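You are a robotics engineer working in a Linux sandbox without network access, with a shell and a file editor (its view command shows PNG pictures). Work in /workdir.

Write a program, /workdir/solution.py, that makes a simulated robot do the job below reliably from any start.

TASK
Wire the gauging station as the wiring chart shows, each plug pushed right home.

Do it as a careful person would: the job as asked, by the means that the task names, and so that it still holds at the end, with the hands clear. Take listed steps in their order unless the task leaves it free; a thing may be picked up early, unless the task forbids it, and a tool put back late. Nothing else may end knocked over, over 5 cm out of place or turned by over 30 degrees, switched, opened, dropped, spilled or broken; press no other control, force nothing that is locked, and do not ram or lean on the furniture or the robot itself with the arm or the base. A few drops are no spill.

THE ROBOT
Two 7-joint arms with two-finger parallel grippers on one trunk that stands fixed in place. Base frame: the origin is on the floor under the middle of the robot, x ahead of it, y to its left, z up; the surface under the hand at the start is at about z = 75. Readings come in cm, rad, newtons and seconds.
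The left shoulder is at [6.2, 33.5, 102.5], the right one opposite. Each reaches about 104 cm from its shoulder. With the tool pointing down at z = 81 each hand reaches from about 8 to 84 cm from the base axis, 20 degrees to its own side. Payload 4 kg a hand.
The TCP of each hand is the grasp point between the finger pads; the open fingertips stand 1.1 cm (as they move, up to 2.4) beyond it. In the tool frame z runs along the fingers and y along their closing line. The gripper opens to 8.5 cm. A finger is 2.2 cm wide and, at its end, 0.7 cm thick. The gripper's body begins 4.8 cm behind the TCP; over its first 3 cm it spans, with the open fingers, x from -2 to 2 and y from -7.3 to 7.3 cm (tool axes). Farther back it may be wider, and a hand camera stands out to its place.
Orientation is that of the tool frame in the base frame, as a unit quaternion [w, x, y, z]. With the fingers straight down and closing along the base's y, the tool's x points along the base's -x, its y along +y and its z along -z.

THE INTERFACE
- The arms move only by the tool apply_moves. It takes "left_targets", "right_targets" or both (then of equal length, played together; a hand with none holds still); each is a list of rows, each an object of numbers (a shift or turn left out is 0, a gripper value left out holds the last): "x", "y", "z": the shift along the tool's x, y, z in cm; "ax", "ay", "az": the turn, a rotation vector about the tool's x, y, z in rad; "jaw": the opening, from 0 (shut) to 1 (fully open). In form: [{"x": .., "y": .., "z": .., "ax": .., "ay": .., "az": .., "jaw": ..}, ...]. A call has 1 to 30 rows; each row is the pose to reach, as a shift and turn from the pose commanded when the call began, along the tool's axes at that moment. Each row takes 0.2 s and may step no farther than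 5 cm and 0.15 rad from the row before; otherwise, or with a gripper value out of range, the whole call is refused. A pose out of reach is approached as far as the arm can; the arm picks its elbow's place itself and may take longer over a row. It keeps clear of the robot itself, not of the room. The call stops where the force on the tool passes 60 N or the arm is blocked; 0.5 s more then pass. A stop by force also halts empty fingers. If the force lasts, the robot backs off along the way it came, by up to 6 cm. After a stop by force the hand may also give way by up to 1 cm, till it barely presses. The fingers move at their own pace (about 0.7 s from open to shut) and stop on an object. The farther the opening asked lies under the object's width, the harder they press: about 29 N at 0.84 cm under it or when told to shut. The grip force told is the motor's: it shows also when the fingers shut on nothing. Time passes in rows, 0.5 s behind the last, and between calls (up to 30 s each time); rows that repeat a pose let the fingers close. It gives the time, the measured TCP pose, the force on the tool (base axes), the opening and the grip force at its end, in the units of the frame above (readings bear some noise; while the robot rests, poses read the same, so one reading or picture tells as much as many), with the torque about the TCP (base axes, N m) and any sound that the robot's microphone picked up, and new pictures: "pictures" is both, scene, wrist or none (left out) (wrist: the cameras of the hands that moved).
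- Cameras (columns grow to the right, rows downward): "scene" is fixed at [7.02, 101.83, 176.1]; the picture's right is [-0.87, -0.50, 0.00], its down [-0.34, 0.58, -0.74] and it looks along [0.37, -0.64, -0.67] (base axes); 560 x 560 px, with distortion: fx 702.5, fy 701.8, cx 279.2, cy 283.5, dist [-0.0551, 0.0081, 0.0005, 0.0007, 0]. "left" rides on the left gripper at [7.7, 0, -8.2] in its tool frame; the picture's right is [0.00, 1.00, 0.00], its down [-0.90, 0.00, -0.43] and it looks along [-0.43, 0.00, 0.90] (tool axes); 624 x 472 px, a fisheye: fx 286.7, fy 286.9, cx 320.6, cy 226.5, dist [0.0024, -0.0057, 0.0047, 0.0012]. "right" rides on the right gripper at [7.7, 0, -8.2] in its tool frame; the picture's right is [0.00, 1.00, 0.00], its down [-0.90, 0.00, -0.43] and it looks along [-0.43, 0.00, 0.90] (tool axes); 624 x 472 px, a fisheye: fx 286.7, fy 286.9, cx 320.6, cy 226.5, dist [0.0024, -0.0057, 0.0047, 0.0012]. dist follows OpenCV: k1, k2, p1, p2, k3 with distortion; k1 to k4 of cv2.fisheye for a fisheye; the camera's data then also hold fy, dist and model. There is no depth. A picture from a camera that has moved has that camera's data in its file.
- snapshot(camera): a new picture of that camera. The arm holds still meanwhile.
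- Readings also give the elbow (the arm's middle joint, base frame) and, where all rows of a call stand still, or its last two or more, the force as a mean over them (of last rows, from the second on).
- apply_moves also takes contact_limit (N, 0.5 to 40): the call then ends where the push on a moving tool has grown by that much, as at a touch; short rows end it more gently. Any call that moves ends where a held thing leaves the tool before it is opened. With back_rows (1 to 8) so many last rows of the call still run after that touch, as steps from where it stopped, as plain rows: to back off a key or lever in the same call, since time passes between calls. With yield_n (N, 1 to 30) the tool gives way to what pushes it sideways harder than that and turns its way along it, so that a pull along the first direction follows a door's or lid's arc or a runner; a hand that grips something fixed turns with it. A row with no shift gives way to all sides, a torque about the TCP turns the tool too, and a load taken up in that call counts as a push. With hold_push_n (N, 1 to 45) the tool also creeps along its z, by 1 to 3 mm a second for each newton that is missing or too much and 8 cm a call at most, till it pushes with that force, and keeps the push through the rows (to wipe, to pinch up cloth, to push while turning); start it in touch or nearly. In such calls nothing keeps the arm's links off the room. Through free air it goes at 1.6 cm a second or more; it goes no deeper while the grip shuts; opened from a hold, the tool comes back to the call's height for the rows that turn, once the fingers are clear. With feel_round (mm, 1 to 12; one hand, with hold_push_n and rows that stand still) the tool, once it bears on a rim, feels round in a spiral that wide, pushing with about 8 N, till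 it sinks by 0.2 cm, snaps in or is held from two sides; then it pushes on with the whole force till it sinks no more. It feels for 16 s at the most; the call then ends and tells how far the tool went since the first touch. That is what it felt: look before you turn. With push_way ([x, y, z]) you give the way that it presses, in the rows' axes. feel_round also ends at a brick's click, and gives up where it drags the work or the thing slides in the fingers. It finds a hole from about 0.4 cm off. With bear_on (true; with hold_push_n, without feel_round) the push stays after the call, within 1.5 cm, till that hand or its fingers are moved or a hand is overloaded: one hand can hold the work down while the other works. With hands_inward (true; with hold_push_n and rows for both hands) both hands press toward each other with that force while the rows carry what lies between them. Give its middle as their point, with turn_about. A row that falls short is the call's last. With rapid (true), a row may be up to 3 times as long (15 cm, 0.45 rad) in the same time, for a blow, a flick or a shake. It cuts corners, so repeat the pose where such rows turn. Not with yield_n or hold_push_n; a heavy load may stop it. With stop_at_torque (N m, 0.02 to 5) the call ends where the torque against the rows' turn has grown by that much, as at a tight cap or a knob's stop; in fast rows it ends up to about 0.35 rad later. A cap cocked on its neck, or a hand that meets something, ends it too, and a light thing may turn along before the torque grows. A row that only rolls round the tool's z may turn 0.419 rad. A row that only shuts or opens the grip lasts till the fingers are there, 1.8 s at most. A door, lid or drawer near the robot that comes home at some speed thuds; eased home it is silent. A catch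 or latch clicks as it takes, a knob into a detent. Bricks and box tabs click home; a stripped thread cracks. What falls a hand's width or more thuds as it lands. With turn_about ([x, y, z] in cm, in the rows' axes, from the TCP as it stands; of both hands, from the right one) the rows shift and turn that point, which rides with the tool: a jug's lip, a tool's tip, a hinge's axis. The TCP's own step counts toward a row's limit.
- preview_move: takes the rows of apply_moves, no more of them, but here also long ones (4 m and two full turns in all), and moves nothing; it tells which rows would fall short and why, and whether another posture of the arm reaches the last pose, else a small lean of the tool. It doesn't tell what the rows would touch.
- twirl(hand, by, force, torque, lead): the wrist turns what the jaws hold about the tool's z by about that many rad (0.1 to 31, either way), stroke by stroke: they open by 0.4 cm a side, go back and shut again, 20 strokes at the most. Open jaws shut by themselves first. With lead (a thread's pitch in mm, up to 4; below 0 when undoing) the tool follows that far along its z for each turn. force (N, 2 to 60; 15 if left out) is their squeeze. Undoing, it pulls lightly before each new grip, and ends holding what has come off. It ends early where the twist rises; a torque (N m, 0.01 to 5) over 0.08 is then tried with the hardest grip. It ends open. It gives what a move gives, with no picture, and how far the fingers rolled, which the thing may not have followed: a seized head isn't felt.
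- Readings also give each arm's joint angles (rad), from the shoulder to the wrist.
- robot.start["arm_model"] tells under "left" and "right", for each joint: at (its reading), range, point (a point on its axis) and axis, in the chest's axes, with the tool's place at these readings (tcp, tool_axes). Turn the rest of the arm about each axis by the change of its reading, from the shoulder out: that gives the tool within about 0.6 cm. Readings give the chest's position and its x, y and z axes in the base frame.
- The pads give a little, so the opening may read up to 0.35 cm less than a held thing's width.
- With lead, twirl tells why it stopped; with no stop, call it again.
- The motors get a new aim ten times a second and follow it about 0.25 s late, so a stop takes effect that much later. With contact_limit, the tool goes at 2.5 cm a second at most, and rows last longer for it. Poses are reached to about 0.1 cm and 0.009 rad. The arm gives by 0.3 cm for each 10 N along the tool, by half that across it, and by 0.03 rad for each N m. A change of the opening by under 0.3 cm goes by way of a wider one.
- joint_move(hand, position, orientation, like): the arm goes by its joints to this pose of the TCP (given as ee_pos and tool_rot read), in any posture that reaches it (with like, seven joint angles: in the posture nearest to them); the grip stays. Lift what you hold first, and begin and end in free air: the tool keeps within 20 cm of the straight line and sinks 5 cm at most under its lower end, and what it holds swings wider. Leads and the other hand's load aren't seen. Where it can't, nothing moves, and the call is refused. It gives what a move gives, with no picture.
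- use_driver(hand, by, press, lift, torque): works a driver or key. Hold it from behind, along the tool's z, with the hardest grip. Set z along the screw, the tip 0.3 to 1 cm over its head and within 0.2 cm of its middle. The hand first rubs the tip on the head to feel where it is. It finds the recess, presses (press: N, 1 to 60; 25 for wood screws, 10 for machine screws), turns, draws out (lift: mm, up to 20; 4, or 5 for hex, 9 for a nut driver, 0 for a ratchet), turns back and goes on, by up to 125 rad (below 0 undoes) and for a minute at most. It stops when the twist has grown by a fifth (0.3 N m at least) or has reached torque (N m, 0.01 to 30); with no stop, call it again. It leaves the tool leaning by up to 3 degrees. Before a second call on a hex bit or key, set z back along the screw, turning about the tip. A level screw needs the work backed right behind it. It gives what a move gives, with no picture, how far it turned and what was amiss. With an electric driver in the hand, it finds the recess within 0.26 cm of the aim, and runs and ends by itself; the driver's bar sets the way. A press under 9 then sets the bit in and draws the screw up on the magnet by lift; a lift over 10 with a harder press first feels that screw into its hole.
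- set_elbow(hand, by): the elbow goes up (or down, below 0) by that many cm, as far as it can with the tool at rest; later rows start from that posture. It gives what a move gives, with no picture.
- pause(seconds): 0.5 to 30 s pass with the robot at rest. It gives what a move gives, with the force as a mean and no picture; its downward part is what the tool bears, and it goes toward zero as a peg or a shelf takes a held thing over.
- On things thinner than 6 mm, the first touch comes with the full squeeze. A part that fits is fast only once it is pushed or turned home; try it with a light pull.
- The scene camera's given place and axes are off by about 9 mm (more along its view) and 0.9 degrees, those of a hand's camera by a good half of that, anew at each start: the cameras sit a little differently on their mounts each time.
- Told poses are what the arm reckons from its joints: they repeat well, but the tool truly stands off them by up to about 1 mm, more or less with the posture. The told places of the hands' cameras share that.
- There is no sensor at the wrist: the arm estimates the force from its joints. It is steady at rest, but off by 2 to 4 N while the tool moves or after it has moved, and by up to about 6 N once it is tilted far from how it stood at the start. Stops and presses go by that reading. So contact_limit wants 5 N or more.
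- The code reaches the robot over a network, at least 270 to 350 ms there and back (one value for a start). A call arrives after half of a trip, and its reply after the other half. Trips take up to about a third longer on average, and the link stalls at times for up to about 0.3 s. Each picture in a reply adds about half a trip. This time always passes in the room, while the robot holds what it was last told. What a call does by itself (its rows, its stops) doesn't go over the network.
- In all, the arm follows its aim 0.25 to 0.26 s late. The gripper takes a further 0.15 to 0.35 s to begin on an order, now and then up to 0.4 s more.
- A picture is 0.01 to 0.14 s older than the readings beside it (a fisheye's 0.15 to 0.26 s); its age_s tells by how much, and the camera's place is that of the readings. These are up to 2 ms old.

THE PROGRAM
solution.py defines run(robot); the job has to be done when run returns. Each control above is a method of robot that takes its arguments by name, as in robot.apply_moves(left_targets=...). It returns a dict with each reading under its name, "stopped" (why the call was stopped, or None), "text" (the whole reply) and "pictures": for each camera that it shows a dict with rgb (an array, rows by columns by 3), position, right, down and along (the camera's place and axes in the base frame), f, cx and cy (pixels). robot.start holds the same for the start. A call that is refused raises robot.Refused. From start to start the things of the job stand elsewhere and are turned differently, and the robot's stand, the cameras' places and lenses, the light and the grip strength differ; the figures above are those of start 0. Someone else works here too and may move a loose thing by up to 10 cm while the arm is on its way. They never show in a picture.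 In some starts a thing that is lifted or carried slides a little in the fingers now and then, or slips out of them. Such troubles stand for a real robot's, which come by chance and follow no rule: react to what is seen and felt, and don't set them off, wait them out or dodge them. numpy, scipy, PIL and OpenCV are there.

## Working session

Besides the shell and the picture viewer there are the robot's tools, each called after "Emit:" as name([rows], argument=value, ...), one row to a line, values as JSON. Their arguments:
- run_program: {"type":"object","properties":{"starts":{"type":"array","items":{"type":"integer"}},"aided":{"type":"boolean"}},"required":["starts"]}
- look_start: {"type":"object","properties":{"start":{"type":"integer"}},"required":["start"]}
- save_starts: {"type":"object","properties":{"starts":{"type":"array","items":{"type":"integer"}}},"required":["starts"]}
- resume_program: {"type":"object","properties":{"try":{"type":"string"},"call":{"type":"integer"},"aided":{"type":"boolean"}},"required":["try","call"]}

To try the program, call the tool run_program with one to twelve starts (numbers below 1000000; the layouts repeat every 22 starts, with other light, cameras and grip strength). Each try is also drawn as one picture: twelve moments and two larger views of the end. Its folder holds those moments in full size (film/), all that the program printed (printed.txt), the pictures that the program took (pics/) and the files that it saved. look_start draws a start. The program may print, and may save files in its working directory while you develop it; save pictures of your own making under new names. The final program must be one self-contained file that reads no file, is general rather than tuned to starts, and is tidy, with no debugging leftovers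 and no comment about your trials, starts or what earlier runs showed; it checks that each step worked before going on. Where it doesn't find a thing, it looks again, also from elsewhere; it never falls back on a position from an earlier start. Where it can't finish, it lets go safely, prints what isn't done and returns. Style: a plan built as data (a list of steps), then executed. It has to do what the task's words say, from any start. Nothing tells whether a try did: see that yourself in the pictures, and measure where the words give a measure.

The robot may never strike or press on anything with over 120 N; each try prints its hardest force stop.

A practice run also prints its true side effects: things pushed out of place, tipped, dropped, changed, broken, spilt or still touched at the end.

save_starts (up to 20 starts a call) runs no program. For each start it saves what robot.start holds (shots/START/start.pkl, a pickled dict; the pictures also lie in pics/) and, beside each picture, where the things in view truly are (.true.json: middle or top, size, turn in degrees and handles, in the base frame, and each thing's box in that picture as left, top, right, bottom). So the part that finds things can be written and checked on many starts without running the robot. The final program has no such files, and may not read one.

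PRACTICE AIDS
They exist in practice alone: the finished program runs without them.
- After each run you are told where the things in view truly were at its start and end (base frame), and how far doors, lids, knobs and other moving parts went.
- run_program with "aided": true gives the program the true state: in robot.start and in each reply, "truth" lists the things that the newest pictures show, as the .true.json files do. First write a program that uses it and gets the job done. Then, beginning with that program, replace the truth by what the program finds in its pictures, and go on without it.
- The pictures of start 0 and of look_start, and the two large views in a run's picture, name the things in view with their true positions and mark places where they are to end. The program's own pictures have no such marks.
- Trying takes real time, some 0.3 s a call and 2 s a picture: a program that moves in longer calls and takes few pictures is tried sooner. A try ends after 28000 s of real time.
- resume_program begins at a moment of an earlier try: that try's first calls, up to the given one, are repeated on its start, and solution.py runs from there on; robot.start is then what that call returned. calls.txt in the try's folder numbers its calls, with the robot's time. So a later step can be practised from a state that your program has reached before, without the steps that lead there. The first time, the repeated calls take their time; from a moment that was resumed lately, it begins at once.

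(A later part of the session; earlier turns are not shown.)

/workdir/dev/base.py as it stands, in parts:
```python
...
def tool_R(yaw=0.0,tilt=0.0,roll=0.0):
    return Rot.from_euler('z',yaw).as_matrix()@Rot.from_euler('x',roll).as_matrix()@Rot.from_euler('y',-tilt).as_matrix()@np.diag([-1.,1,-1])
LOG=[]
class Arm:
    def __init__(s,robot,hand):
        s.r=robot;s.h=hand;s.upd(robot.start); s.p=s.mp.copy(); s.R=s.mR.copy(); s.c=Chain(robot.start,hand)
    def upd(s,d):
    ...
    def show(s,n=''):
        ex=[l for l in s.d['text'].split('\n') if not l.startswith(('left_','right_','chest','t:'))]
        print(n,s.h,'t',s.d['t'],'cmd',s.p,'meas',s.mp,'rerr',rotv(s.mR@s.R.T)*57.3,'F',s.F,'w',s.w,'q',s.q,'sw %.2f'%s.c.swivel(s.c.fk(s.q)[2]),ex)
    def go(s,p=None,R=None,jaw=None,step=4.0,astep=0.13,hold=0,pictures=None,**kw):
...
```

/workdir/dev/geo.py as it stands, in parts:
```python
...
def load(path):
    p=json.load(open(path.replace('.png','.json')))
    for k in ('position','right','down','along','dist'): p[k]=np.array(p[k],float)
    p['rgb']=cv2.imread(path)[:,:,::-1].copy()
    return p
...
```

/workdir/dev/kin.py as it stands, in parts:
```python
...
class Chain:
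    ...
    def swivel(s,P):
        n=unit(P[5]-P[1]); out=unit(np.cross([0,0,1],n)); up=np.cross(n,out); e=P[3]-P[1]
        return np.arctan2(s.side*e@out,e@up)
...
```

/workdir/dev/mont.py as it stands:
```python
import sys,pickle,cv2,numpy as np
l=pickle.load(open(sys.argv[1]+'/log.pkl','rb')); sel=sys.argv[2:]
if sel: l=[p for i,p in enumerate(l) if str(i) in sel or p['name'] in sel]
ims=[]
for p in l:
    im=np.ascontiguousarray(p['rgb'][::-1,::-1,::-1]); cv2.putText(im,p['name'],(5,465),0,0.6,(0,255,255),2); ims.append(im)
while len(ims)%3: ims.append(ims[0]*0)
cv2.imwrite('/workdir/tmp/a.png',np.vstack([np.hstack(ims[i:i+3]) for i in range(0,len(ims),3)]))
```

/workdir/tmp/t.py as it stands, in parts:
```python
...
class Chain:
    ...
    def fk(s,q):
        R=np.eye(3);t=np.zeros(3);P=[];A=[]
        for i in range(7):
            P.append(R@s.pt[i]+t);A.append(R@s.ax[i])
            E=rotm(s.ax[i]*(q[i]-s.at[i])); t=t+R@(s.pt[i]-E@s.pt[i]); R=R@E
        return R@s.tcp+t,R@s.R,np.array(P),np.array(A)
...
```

```bash
cd /workdir; cat runs/006_start0/printed.txt | cut -c1-230 | head -12; python3 dev/mont.py runs/006_start0
cat dev/base.py dev/kin.py > tmp/t.py; cat >> tmp/t.py <<'EOF'
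st=pickle.load(open('shots/0/start.pkl','rb'))
c=Chain(st,'right')
for q in [[-0.39,0.64,-1.07,1.7,-2.59,-0.85,0.5],[-0.34,0.71,-1.04,1.71,-2.68,-0.71,0.63],[-0.37,0.74,-1.06,1.72,-2.67,-0.7,0.67]]:
    t,R,P,A=c.fk(q); print(P[3],P[5])
EOF
python3 tmp/t.py
python3 -c "
import pickle
for i in range(22):
    s=pickle.load(open(f'shots/{i}/start.pkl','rb')); print(i,s['right_elbow'],s['right_ee_pos'],s['left_elbow'],s['left_ee_pos'],s['right_joint angles'][6],s['left_joint angles'][6],s['chest position'])
"
```

```text
go left t 67.1 cmd [54.2  39.   77.75] meas [54.23 39.02 77.72] rerr [-0.09 -0.02  0.24] F [-0.9 -0.6  0.3] w 3.4 q [-0.35  0.85 -0.57  1.71 -2.29 -0.89 -2.25] sw 0.44 ["left joints allow a turn about the tool's z of: [5.585, -1.3
go left t 69.4 cmd [54.2  39.   77.75] meas [54.22 39.02 77.71] rerr [-0.09 -0.02  0.24] F [-0.4 -1.3 -0.6] w 1.41 q [-0.35  0.85 -0.57  1.71 -2.29 -0.88 -2.25] sw 0.44 ["left joints allow a turn about the tool's z of: [5.585, -1.
28.7
go left t 71.4 cmd [54.2  39.   84.75] meas [54.13 39.05 84.76] rerr [-0.01 -0.1   0.23] F [-0.6 -0.9 -1.1] w 1.41 q [-0.41  0.75 -0.67  1.66 -2.38 -1.03 -2.16] sw 0.46 ["left joints allow a turn about the tool's z of: [5.585, -1.
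go left t 75.5 cmd [55. 15. 86.] meas [55.14 15.   85.9 ] rerr [-0.03 -0.13  0.34] F [-0.2 -0.7  0.5] w 1.41 q [-0.2   0.85 -1.03  1.7  -2.11 -1.   -1.21] sw 0.74 ["left joints allow a turn about the tool's z of: [4.363, -2.618]"]
dict_keys(['stopped', 'text', 't', 'left_ee_pos', 'left_tool_rot', 'left_wrist_force', 'left_moment', 'left_gripper_width', 'left_grasp_force', 'left_joint angles', 'left_elbow', 'right_ee_pos', 'right_tool_rot', 'right_wrist_forc
go right t 78.0 cmd [ 50. -15. 100.] meas [ 49.99 -14.95  99.98] rerr [-0.19  0.14 -0.14] F [-1.8  0.2 -2.2] w 8.51 q [-0.05  0.44 -0.88  1.69 -2.43 -1.12 -0.13] sw 0.40 ["right joints allow a turn about the tool's z of: [3.316, -
STOP stopped in row 6 (right hand): the arm was blocked (upper arm on something outside); the commanded pose is now the measured one right t 80.8 cmd [ 55. -12.  92.] meas [ 52.92 -12.95  95.43] rerr [-12.04  -4.55 -16.14] F [-0.8
STOP stopped in row 3 (right hand): the arm was blocked (upper arm on something outside); the commanded pose is now the measured one right t 83.1 cmd [55.4  5.  85. ] meas [53.18 -7.97 93.6 ] rerr [-27.01  -1.96 -11.77] F [-3.8  0
STOP stopped in row 2 (right hand): the arm was blocked (upper arm on something outside); the commanded pose is now the measured one right t 85.0 cmd [ 55.4 -10.   88. ] meas [53.29 -8.04 93.16] rerr [-25.47  -2.12 -10.47] F [-2.3
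go left t 87.4 cmd [66.  39.9 86. ] meas [65.92 39.93 86.02] rerr [-0.03 -0.25  0.34] F [ 0.1 -0.9  0.2] w 1.41 q [-0.65  1.   -1.08  1.41 -2.13 -1.08 -0.56] sw 0.88 ["left joints allow a turn about the tool's z of: [3.665, -2.967
go left t 88.7 cmd [68.  39.9 81.4] meas [68.02 39.88 81.39] rerr [-0.03 -0.25  0.34] F [-0.6  0.3 -0.2] w 1.41 q [-0.6   1.09 -1.02  1.37 -2.08 -1.03 -0.57] sw 0.88 ["left joints allow a turn about the tool's z of: [3.665, -2.967
[ 28.5  -43.18 136.56] [ 47.48 -21.1  124.7 ]
[ 31.19 -42.8  134.75] [ 48.46 -20.11 121.52]
[ 31.76 -43.91 133.93] [ 48.84 -21.13 120.59]
0 [13.89, -26.69, 143.32] [37.17, -5.76, 115.27] [20.79, 26.4, 141.28] [50.35, 37.39, 109.33] 2.433 -2.759 [0.01, 0.01, 102.48]
1 [19.5, -30.62, 142.3] [44.59, -11.5, 111.05] [9.69, 34.8, 144.4] [39.21, 24.07, 113.92] 2.51 2.812 [0.0, 0.01, 102.49]
2 [7.49, -33.21, 144.5] [33.9, -16.32, 117.22] [17.7, 32.4, 142.91] [43.58, 14.64, 111.5] 2.597 2.56 [-0.01, -0.02, 102.48]
3 [13.9, -27.11, 143.4] [37.14, -5.94, 113.26] [26.0, 25.8, 138.8] [51.11, 44.85, 107.42] 2.424 -2.473 [0.01, 0.01, 102.49]
4 [14.6, -42.0, 142.7] [39.76, -23.1, 110.25] [18.29, 35.81, 142.6] [42.95, 16.51, 108.55] 2.519 2.496 [0.01, -0.01, 102.48]
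5 [17.49, -38.71, 142.6] [41.97, -18.81, 111.09] [14.31, 35.5, 143.7] [41.3, 20.15, 107.66] 2.48 2.648 [-0.0, -0.01, 102.49]
6 [21.29, -27.49, 141.28] [45.38, -7.46, 107.58] [6.18, 33.5, 144.59] [36.89, 27.46, 117.13] 2.468 2.967 [-0.0, 0.01, 102.47]
7 [20.8, -27.91, 141.5] [45.23, -8.02, 112.46] [16.62, 49.1, 139.9] [37.8, 26.31, 113.89] 2.48 2.332 [-0.02, -0.0, 102.48]
8 [16.6, -45.7, 141.23] [39.17, -24.1, 113.94] [17.2, 32.91, 143.02] [43.3, 15.46, 110.09] 2.396 2.573 [0.0, 0.01, 102.48]
9 [17.99, -33.49, 142.8] [43.41, -15.08, 110.42] [15.09, 35.0, 143.5] [41.91, 18.87, 110.23] 2.536 2.62 [0.01, 0.0, 102.47]
10 [16.81, -34.91, 143.1] [42.47, -17.48, 106.99] [17.11, 33.27, 143.12] [42.95, 16.31, 106.97] 2.569 2.581 [-0.0, 0.0, 102.5]
11 [17.4, -35.49, 142.91] [42.73, -16.89, 113.29] [20.21, 45.08, 140.21] [40.77, 21.29, 109.0] 2.531 2.302 [-0.0, 0.0, 102.49]
12 [12.7, -28.49, 143.8] [36.65, -8.55, 116.71] [16.82, 32.7, 143.19] [46.59, 41.91, 108.52] 2.466 -2.819 [0.0, 0.01, 102.48]
13 [23.29, -43.71, 139.3] [48.38, -24.76, 106.52] [17.29, 36.92, 142.78] [42.24, 18.18, 108.18] 2.515 2.517 [-0.0, 0.01, 102.5]
14 [16.81, -33.71, 143.2] [42.95, -16.4, 113.29] [17.51, 34.0, 143.0] [43.12, 15.95, 114.45] 2.58 2.55 [-0.0, 0.01, 102.48]
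15 [20.61, -28.98, 141.71] [45.06, -9.16, 110.74] [12.51, 34.0, 144.01] [40.95, 20.82, 111.26] 2.484 2.728 [-0.0, -0.01, 102.49]
16 [20.31, -30.5, 141.99] [44.66, -11.06, 107.09] [16.79, 48.51, 140.11] [38.11, 25.79, 113.39] 2.492 2.342 [-0.01, 0.0, 102.5]
17 [18.31, -33.09, 142.7] [43.65, -14.46, 110.49] [20.29, 45.7, 140.01] [46.47, 28.22, 108.78] 2.534 2.571 [0.02, -0.02, 102.48]
18 [19.3, -45.51, 140.42] [40.35, -22.09, 110.24] [17.09, 32.01, 143.09] [43.47, 14.99, 114.36] 2.32 2.59 [0.01, 0.0, 102.46]
19 [20.1, -28.41, 141.88] [45.01, -9.24, 111.53] [24.4, 49.5, 136.59] [46.81, 27.56, 106.64] 2.508 2.382 [0.01, -0.01, 102.47]
20 [18.9, -33.81, 142.5] [43.53, -14.86, 106.48] [16.29, 34.89, 143.19] [46.71, 27.83, 108.81] 2.508 2.934 [-0.0, 0.01, 102.47]
21 [16.18, -33.19, 143.3] [42.78, -16.75, 114.93] [15.21, 33.6, 143.51] [42.33, 17.92, 114.52] 2.609 2.639 [0.0, -0.01, 102.49]
```

View /workdir/tmp/a.png

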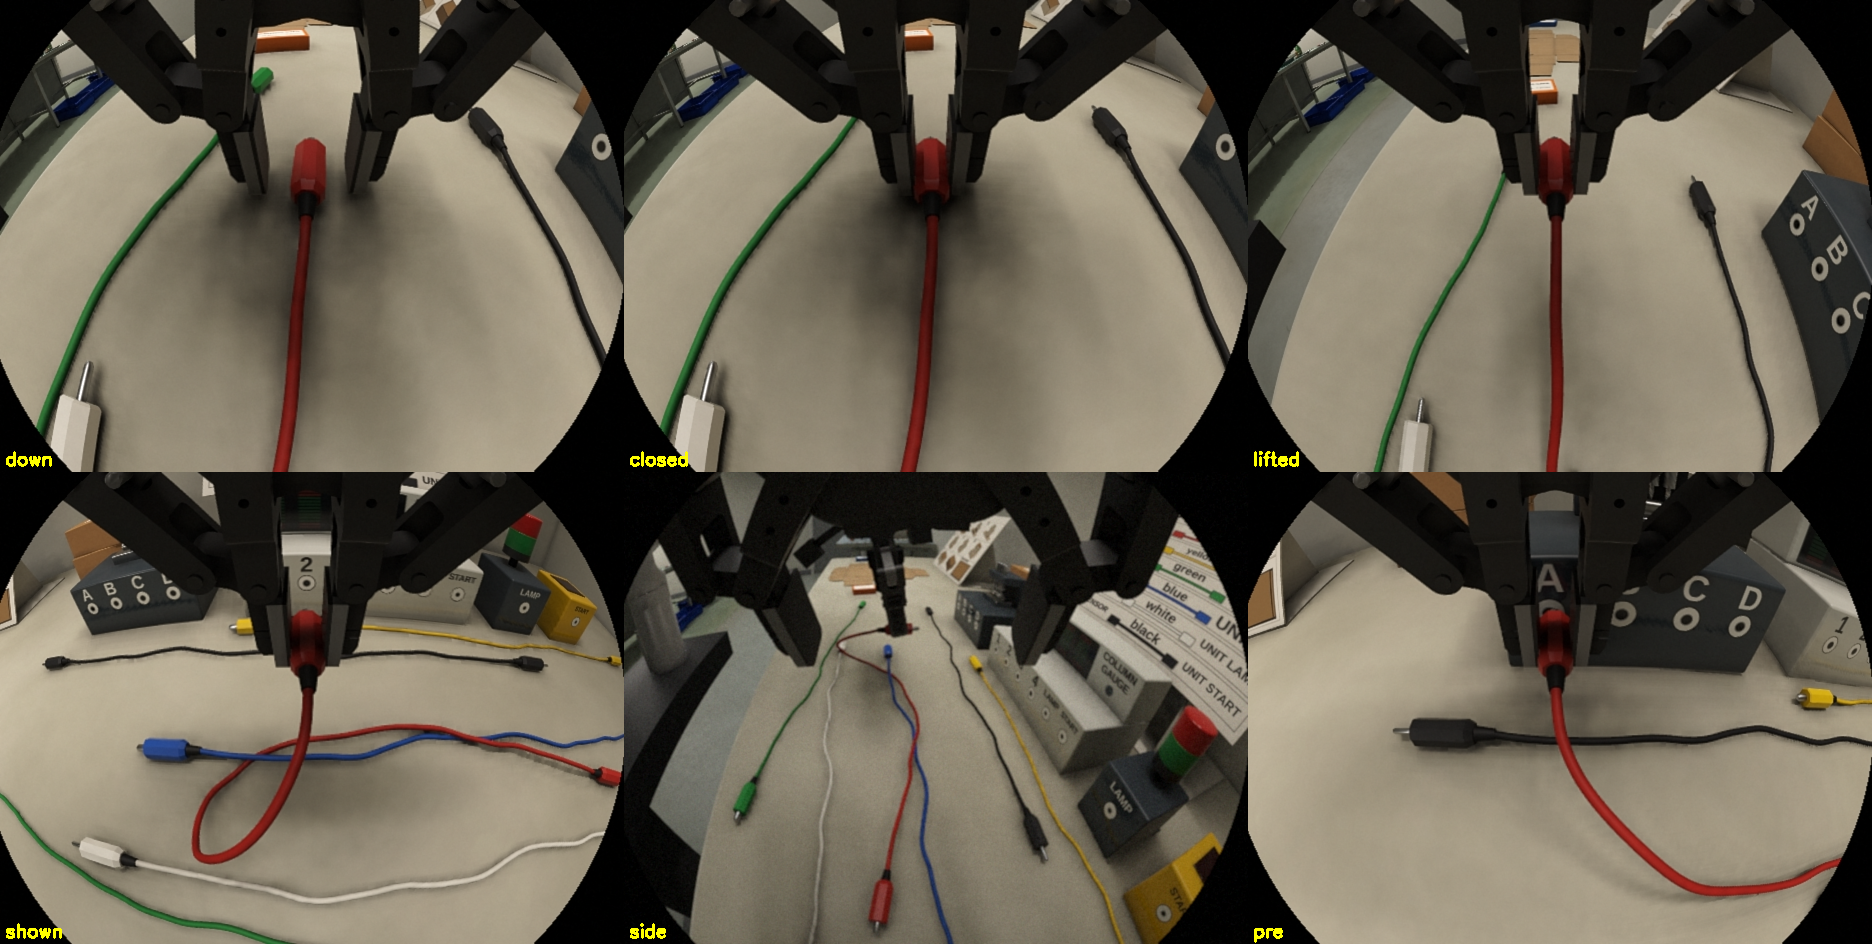

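View /workdir/runs/006_start0/film.png

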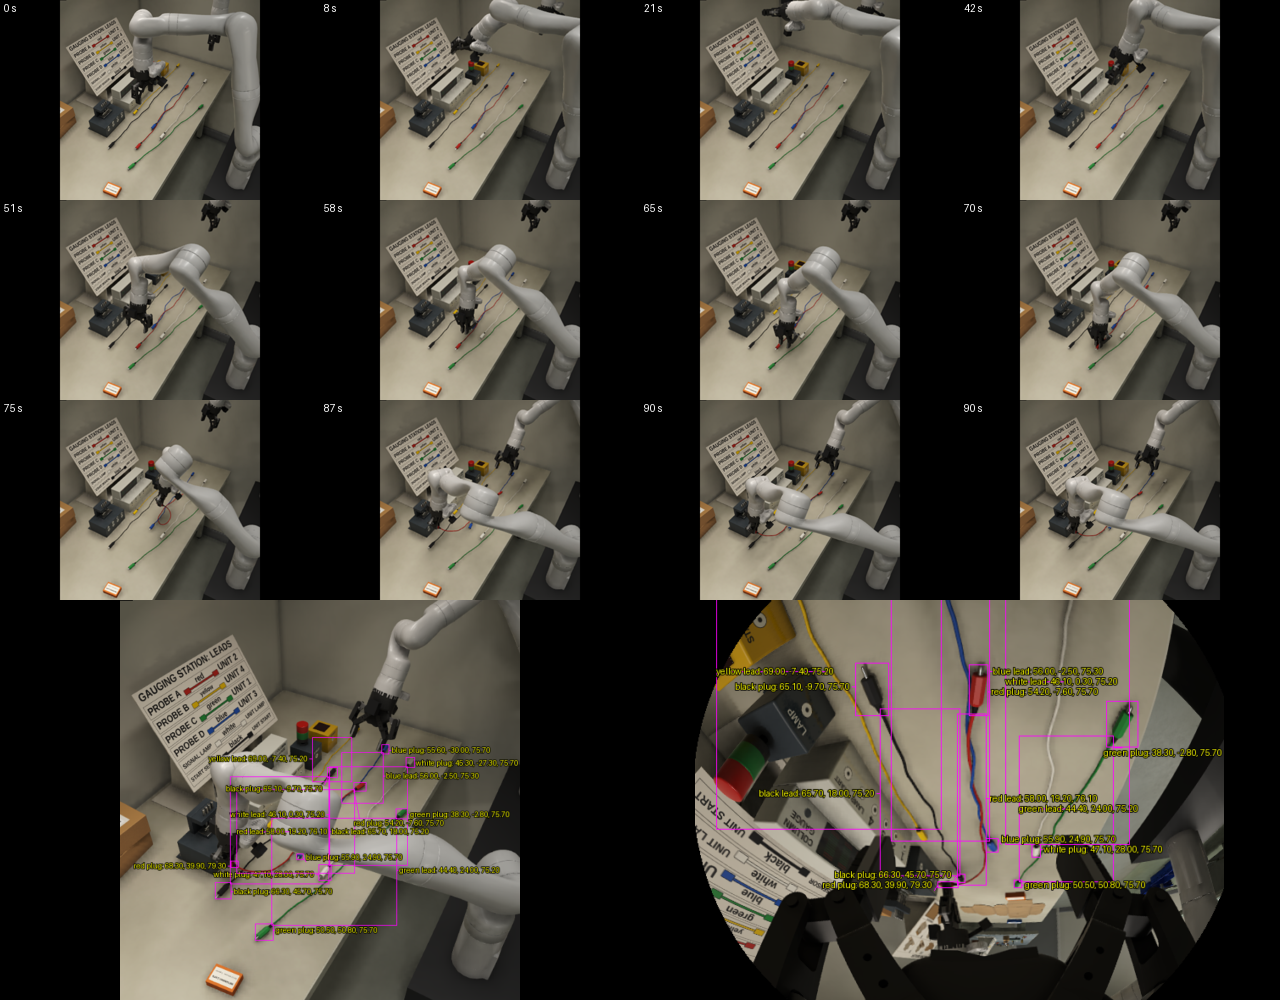

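```bash
cd /workdir; sed -i "s/s.c=Chain(robot.start,hand)/s.c=Chain(robot.start,hand) if 'arm_model' in robot.start else None/" dev/base.py; python3 -c "
import pickle
" ; cat dev/base.py dev/kin.py > solution.py; cat >> solution.py <<'EOF'
def run(robot):
    L=Arm(robot,'left'); R=Arm(robot,'right')
    def tr():
        d=robot.snapshot(camera='left'); print([ (t['name'],t['centre'],t['tilt'],t['yaw']) for t in d['truth'] if t['name']=='red plug']); LOG.append(dict(d['pictures']['left'],name='x'))
    try:
        R.go([50,-5,98])
        L.p=np.array([68,39.9,81.4]); L.R=tool_R(0,0.2)
        for x in np.arange(68.6,70.5,0.2):
            L.go([x,39.9,81.4],hold=2)
            if L.F[0]<-25: break
        tr()
        L.go(L.p-[1.5,0,0],hold=2); tr()
    finally:
        pickle.dump(LOG,open('log.pkl','wb'))
EOF
tail -3 runs/006_start0/calls.txt
```

```text
35 88.7 s apply_moves
36 89.2 s snapshot
37 89.8 s snapshot
```

Emit:
resume_program(try="runs/006_start0", call=35, aided=true)

```text
start 0: the program ran to its end; ended at 104 s after 11 calls; force stops 0; side effects: red lead a is still touched; picture: runs/007_start0/film.png
truly, at the start (base frame, cm): green lead middle [44.4, 24.0, 75.2]; green plug middle [50.5, 50.8, 75.7], turned -52.0 degrees; green plug middle [38.3, -2.8, 75.7], turned -79.0 degrees; white lead middle [46.1, 0.3, 75.2]; white plug middle [47.1, 28.0, 75.7], turned -111.0 degrees; white plug middle [45.3, -27.3, 75.7], turned -44.0 degrees; red lead middle [53.5, 12.1, 75.3]; red plug middle [54.2, 39.4, 75.7], turned -4.0 degrees; red plug middle [53.1, -15.2, 75.7], turned -150.0 degrees; blue lead middle [55.3, -2.8, 75.3]; blue plug middle [54.3, 24.3, 75.8], turned -157.0 degrees; blue plug middle [55.6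, -30.1, 75.7], turned -48.0 degrees; black lead middle [65.7, 18.0, 75.2]; black plug middle [66.3, 45.7, 75.7], turned -63.0 degrees; black plug middle [65.1, -9.7, 75.7], turned -101.0 degrees; yellow lead middle [69.0, -7.4, 75.2]
truly, at the end (base frame, cm): green lead middle [44.4, 24.0, 75.2]; green plug middle [50.5, 50.8, 75.7], turned -52.0 degrees; green plug middle [38.3, -2.8, 75.7], turned -79.0 degrees; white lead middle [46.1, 0.3, 75.2]; white plug middle [47.1, 28.0, 75.7], turned -111.0 degrees; white plug middle [45.3, -27.3, 75.7], turned -44.0 degrees; red lead middle [58.1, 19.2, 76.1]; red plug middle [68.6, 39.9, 79.4], turned -3.0 degrees; red plug middle [54.2, -7.6, 75.7], turned 166.0 degrees; blue lead middle [56.0, -2.5, 75.3]; blue plug middle [55.9, 24.9, 75.7], turned 29.0 degrees; blue plug middle [55.6, -30.0, 75.7], turned 164.0 degrees; black lead middle [65.7, 18.0, 75.2]; black plug middle [66.3, 45.7, 75.7], turned -63.0 degrees; black plug middle [65.1, -9.7, 75.7], turned -101.0 degrees; yellow lead middle [69.0, -7.4, 75.2]
 1.34 -2.09 -1.04 -0.56] sw 0.88 ["left joints allow a turn about the tool's z of: [3.665, -2.967]", 'hardest press of base, trunk or arm so far: 42 N', 'stops so far: 3']
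go left t 93.1 cmd [68.8 39.9 81.4] meas [68.53 39.89 81.38] rerr [-0.03  0.09  0.34] F [-7.7 -1.4  1.1] w 1.41 q [-0.59  1.1  -1.02  1.34 -2.09 -1.04 -0.55] sw 0.88 ["left joints allow a turn about the tool's z of: [3.665, -2.967]", 'hardest press of base, trunk or arm so far: 42 N', 'stops so far: 3']
go left t 94.6 cmd [69.  39.9 81.4] meas [68.55 39.89 81.38] rerr [-0.03  0.21  0.34] F [-11.9  -0.6   2.7] w 1.41 q [-0.58  1.1  -1.02  1.33 -2.09 -1.05 -0.55] sw 0.89 ["left joints allow a turn about the tool's z of: [3.665, -2.967]", 'hardest press of base, trunk or arm so far: 42 N', 'stops so far: 3']
go left t 96.1 cmd [69.2 39.9 81.4] meas [68.54 39.87 81.38] rerr [-0.03  0.55  0.34] F [-16.9  -0.5   4.1] w 1.41 q [-0.58  1.1  -1.02  1.32 -2.1  -1.06 -0.54] sw 0.89 ["left joints allow a turn about the tool's z of: [3.665, -2.967]", 'hardest press of base, trunk or arm so far: 42 N', 'stops so far: 3']
go left t 97.6 cmd [69.4 39.9 81.4] meas [68.55 39.87 81.37] rerr [-0.03  0.79  0.34] F [-19.6  -0.5   4.1] w 1.41 q [-0.58  1.1  -1.02  1.32 -2.1  -1.06 -0.54] sw 0.89 ["left joints allow a turn about the tool's z of: [3.665, -2.967]", 'hardest press of base, trunk or arm so far: 42 N', 'stops so far: 3']
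go left t 99.2 cmd [69.6 39.9 81.4] meas [68.56 39.87 81.36] rerr [0.07 1.02 0.47] F [-23.1   0.1   6.7] w 1.41 q [-0.58  1.1  -1.02  1.31 -2.1  -1.07 -0.53] sw 0.89 ["left joints allow a turn about the tool's z of: [3.665, -2.967]", 'hardest press of base, trunk or arm so far: 42 N', 'stops so far: 3']
go left t 100.7 cmd [69.8 39.9 81.4] meas [68.58 39.88 81.36] rerr [0.08 1.36 0.35] F [-28.1  -0.1   6.1] w 1.41 q [-0.57  1.11 -1.02  1.3  -2.11 -1.08 -0.53] sw 0.89 ["left joints allow a turn about the tool's z of: [3.665, -2.967]", 'hardest press of base, trunk or arm so far: 42 N', 'stops so far: 3']
[('red plug', [68.9, 39.9, 79.3], 89, -178.0), ('red plug', [54.2, -7.6, 75.7], 89, 166.0)]
go left t 102.8 cmd [68.3 39.9 81.4] meas [68.27 39.9  81.4 ] rerr [-0.03 -0.25  0.34] F [ 1.4  0.5 -0.3] w 1.41 q [-0.59  1.09 -1.02  1.35 -2.09 -1.03 -0.56] sw 0.88 ["left joints allow a turn about the tool's z of: [3.665, -2.967]", 'hardest press of base, trunk or arm so far: 42 N', 'stops so far: 3']
[('red plug', [68.6, 39.9, 79.4], 91, -3.0), ('red plug', [54.2, -7.6, 75.7], 89, 166.0)]
```

```bash
cd /workdir; cat runs/007_start0/printed.txt | sed 's/rerr.*F/F/; s/q \[.*allow[^"]*"//' | cut -c1-300
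```

```text
go right t 90.1 cmd [50. -5. 98.] meas [50.   -5.15 97.92] F [-1.1 -0.7 -2.8] w 8.51 , 'the right upper arm leant on something, up to 12 N', 'hardest press of base, trunk or arm so far: 42 N', 'stops so far: 3']
go left t 91.6 cmd [68.6 39.9 81.4] meas [68.5  39.89 81.38] F [-3.5 -0.9  0.5] w 1.41 , 'hardest press of base, trunk or arm so far: 42 N', 'stops so far: 3']
go left t 93.1 cmd [68.8 39.9 81.4] meas [68.53 39.89 81.38] F [-7.7 -1.4  1.1] w 1.41 , 'hardest press of base, trunk or arm so far: 42 N', 'stops so far: 3']
go left t 94.6 cmd [69.  39.9 81.4] meas [68.55 39.89 81.38] F [-11.9  -0.6   2.7] w 1.41 , 'hardest press of base, trunk or arm so far: 42 N', 'stops so far: 3']
go left t 96.1 cmd [69.2 39.9 81.4] meas [68.54 39.87 81.38] F [-16.9  -0.5   4.1] w 1.41 , 'hardest press of base, trunk or arm so far: 42 N', 'stops so far: 3']
go left t 97.6 cmd [69.4 39.9 81.4] meas [68.55 39.87 81.37] F [-19.6  -0.5   4.1] w 1.41 , 'hardest press of base, trunk or arm so far: 42 N', 'stops so far: 3']
go left t 99.2 cmd [69.6 39.9 81.4] meas [68.56 39.87 81.36] F [-23.1   0.1   6.7] w 1.41 , 'hardest press of base, trunk or arm so far: 42 N', 'stops so far: 3']
go left t 100.7 cmd [69.8 39.9 81.4] meas [68.58 39.88 81.36] F [-28.1  -0.1   6.1] w 1.41 , 'hardest press of base, trunk or arm so far: 42 N', 'stops so far: 3']
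[('red plug', [68.9, 39.9, 79.3], 89, -178.0), ('red plug', [54.2, -7.6, 75.7], 89, 166.0)]
go left t 102.8 cmd [68.3 39.9 81.4] meas [68.27 39.9  81.4 ] F [ 1.4  0.5 -0.3] w 1.41 , 'hardest press of base, trunk or arm so far: 42 N', 'stops so far: 3']
[('red plug', [68.6, 39.9, 79.4], 91, -3.0), ('red plug', [54.2, -7.6, 75.7], 89, 166.0)]
```

```bash
cd /workdir; python3 - <<'EOF'
s=open('dev/base.py').read()
s=s.replace("""if not l.startswith(('left_','right_','chest','t:'))]""","""if not l.startswith(('left_','right_','chest','t:','left joints','right joints','hardest','stops so'))]""")
s=s.replace("""'q',s.q,'sw %.2f'%s.c.swivel(s.c.fk(s.q)[2]),ex)""","""'sw %.2f'%s.c.swivel(s.c.fk(s.q)[2]),ex)""")
open('dev/base.py','w').write(s)
EOF
cat dev/base.py dev/kin.py > solution.py; cat >> solution.py <<'EOF'
def run(robot):
    L=Arm(robot,'left'); R=Arm(robot,'right')
    def tr():
        d=robot.snapshot(camera='left'); print([ (t['name'],t['centre'],t['tilt'],t['yaw']) for t in d['truth'] if t['name']=='red plug']); LOG.append(dict(d['pictures']['left'],name='x'))
    try:
        R.go([50,-5,98])
        L.p=np.array([68,39.9,81.4]); L.R=tool_R(0,0.2)
        L.go([68.4,39.9,81.4])
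        way=[float(v) for v in L.R.T@[1,0,0]]
        L.go(hold=2,hold_push_n=20,feel_round=5,push_way=way); print(L.d['text']); tr()
        for i in range(4):
            L.go(L.p+[0.3,0,0],hold=2)
        tr()
        L.go(L.mp,hold=2)
        for i in range(3):
            L.go(L.p-[0.15,0,0],hold=2)
        tr()
        L.go(L.mp+[0.8,0,0],hold=2); L.go(L.mp,hold=2)
        L.go(jaw=0.33); tr()
        L.go(L.p+[-1,0,3]); tr()
    finally:
        pickle.dump(LOG,open('log.pkl','wb'))
EOF
```

```text
(no output)
```

Emit:
resume_program(try="runs/006_start0", call=35, aided=true)

```text
start 0: the program ran to its end; ended at 117 s after 20 calls; force stops 0; side effects: none; picture: runs/008_start0/film.png
truly, at the start (base frame, cm): green lead middle [44.4, 24.0, 75.2]; green plug middle [50.5, 50.8, 75.7], turned -52.0 degrees; green plug middle [38.3, -2.8, 75.7], turned -79.0 degrees; white lead middle [46.1, 0.3, 75.2]; white plug middle [47.1, 28.0, 75.7], turned -111.0 degrees; white plug middle [45.3, -27.3, 75.7], turned -44.0 degrees; red lead middle [53.5, 12.1, 75.3]; red plug middle [54.2, 39.4, 75.7], turned -4.0 degrees; red plug middle [53.1, -15.2, 75.7], turned -150.0 degrees; blue lead middle [55.3, -2.8, 75.3]; blue plug middle [54.3, 24.3, 75.8], turned -157.0 degrees; blue plug middle [55.6, -30.1, 75.7], turned -48.0 degrees; black lead middle [65.7, 18.0, 75.2]; black plug middle [66.3, 45.7, 75.7], turned -63.0 degrees; black plug middle [65.1, -9.7, 75.7], turned -101.0 degrees; yellow lead middle [69.0, -7.4, 75.2]
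truly, at the end (base frame, cm): green lead middle [44.4, 24.0, 75.2]; green plug middle [50.5, 50.8, 75.7], turned -52.0 degrees; green plug middle [38.3, -2.8, 75.7], turned -79.0 degrees; white lead middle [46.1, 0.3, 75.2]; white plug middle [47.1, 28.0, 75.7], turned -111.0 degrees; white plug middle [45.3, -27.3, 75.7], turned -44.0 degrees; red lead middle [58.6, 19.2, 76.2]; red plug middle [69.7, 40.2, 79.1], turned -167.0 degrees; red plug middle [54.2, -7.6, 75.7], turned 166.0 degrees; blue lead middle [56.0, -2.5, 75.3]; blue plug middle [55.9, 24.9, 75.7], turned 27.0 degrees; blue plug middle [55.6, -30.0, 75.7], turned 165.0 degrees; black lead middle [65.7, 18.0, 75.2]; black plug middle [66.3, 45.7, 75.7], turned -63.0 degrees; black plug middle [65.1, -9.7, 75.7], turned -101.0 degrees; yellow lead middle [69.0, -7.4, 75.2]
-0.37, 0.656, -1.169, 1.716, -2.683, -0.771, 0.555]
right_elbow: [29.2, -43.0, 136.23]
left joints allow a turn about the tool's z of: [3.491, -2.967]
the left tool went since the first touch: [0.99, 0.27, -0.11]
chest position: [0.01, 0.01, 102.48]
chest axes: [[1.0, -0.0001, 0.0], [0.0001, 1.0, 0.0], [0.0, 0.0, 1.0]]
heard: snap
hardest press of base, trunk or arm so far: 42 N
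stops so far: 3
stopped in row 3 (left hand): it sank and bears again, or is held from two sides; the commanded pose is now the measured one
[('red plug', [69.7, 40.2, 79.2], 86, -175.0), ('red plug', [54.2, -7.6, 75.7], 89, 166.0)]
go left t 98.6 cmd [69.81 40.22 81.24] meas [69.52 40.22 81.26] rerr [0.11 0.46 0.01] F [-9.2  1.   1.8] w 1.41 sw 0.91 []
go left t 100.1 cmd [70.11 40.22 81.24] meas [69.53 40.22 81.27] rerr [-0.    0.57 -0.  ] F [-15.    0.5   4.6] w 1.41 sw 0.91 []
go left t 101.6 cmd [70.41 40.22 81.24] meas [69.55 40.22 81.28] rerr [0.11 1.14 0.  ] F [-22.6   0.3   6.2] w 1.41 sw 0.92 []
go left t 103.1 cmd [70.71 40.22 81.24] meas [69.63 40.22 81.22] rerr [ 0.12  1.6  -0.11] F [-27.8   0.8   6.7] w 1.41 sw 0.92 []
[('red plug', [69.7, 40.2, 79.1], 86, -177.0), ('red plug', [54.2, -7.6, 75.7], 89, 166.0)]
go left t 105.2 cmd [69.63 40.22 81.22] meas [69.58 40.19 81.15] rerr [-0.01  0.23  0.11] F [-4.   0.   0.6] w 1.41 sw 0.91 []
go left t 106.8 cmd [69.48 40.22 81.22] meas [69.58 40.2  81.15] rerr [-0.01  0.11  0.11] F [-1.4 -0.6 -0.2] w 1.41 sw 0.91 []
go left t 108.3 cmd [69.33 40.22 81.22] meas [69.57 40.2  81.14] rerr [ 0.   -0.11  0.  ] F [ 1.7 -1.2 -1.5] w 1.41 sw 0.91 []
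go left t 109.8 cmd [69.18 40.22 81.22] meas [69.56 40.19 81.13] rerr [ 0.11 -0.35  0.12] F [ 6.7  0.3 -1.8] w 1.41 sw 0.91 []
[('red plug', [69.7, 40.2, 79.1], 88, -171.0), ('red plug', [54.2, -7.6, 75.7], 89, 166.0)]
go left t 111.9 cmd [70.36 40.19 81.13] meas [69.61 40.19 81.18] rerr [0.11 1.03 0.  ] F [-19.4  -0.8   5.7] w 1.41 sw 0.91 []
go left t 113.4 cmd [69.61 40.19 81.18] meas [69.58 40.19 81.15] rerr [0.11 0.23 0.01] F [-3.4 -0.5  0.3] w 1.41 sw 0.91 []
go left t 115.0 cmd [69.61 40.19 81.18] meas [69.7  40.17 81.13] rerr [0.11 0.23 0.01] F [-0.7 -0.5  0.4] w 2.79 sw 0.91 []
[('red plug', [69.7, 40.2, 79.1], 88, -167.0), ('red plug', [54.2, -7.6, 75.7], 89, 166.0)]
go left t 116.8 cmd [68.61 40.19 84.18] meas [68.68 40.18 84.12] rerr [0.11 0.11 0.12] F [-0.1 -0.5 -1.9] w 2.75 sw 0.90 []
[('red plug', [69.7, 40.2, 79.1], 88, -167.0), ('red plug', [54.2, -7.6, 75.7], 89, 166.0)]
```

```bash
cd /workdir; cat runs/008_start0/printed.txt | head -30| cut -c1-500; python3 dev/mont.py runs/008_start0
```

```text
go right t 90.1 cmd [50. -5. 98.] meas [50.   -5.15 97.92] rerr [-0.02 -0.28 -0.23] F [-1.1 -0.7 -2.8] w 8.51 sw 0.69 ['the right upper arm leant on something, up to 12 N']
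go left t 91.2 cmd [68.4 39.9 81.4] meas [68.33 39.91 81.35] rerr [-0.03 -0.25  0.34] F [-0.6  0.4 -0.7] w 1.41 sw 0.88 []
STOP stopped in row 3 (left hand): it sank and bears again, or is held from two sides; the commanded pose is now the measured one left t 96.5 cmd [68.4 39.9 81.4] meas [69.51 40.22 81.24] rerr [-0.47  3.55  0.07] F [-3.2  0.2 -1.3] w 1.41 sw 0.91 ['the left tool went since the first touch: [0.99, 0.27, -0.11]', 'heard: snap', 'stopped in row 3 (left hand): it sank and bears again, or is held from two sides; the commanded pose is now the measured one']
t: 96.5
left_ee_pos: [69.51, 40.22, 81.24]
left_tool_rot: [0.069, -0.001, 0.998, -0.004]
left_wrist_force: [-3.2, 0.2, -1.3]
left_mean force: [-9.54, -0.52, 0.2]
left_moment: [-0.04, -0.26, 0.08]
left_gripper_width: 1.41
left_grasp_force: 29.1
left_joint angles: [-0.548, 1.14, -1.023, 1.203, -2.14, -1.147, -0.459]
left_elbow: [38.01, 53.49, 120.59]
right_ee_pos: [50.01, -5.14, 97.92]
right_tool_rot: [0.199, -0.633, 0.739, 0.119]
right_wrist_force: [-2.8, 0.5, -2.2]
right_mean force: [-1.48, 0.94, -1.35]
right_moment: [0.08, -0.48, -0.21]
right_gripper_width: 8.51
right_grasp_force: 0.2
right_joint angles: [-0.37, 0.656, -1.169, 1.716, -2.683, -0.771, 0.555]
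right_elbow: [29.2, -43.0, 136.23]
left joints allow a turn about the tool's z of: [3.491, -2.967]
the left tool went since the first touch: [0.99, 0.27, -0.11]
chest position: [0.01, 0.01, 102.48]
chest axes: [[1.0, -0.0001, 0.0], [0.0001, 1.0, 0.0], [0.0, 0.0, 1.0]]
heard: snap
hardest press of base, trunk or arm so far: 42 N
stops so far: 3
stopped in row 3 (left hand): it sank and bears again, or is held from two sides; the commanded pose is now the measured one
```

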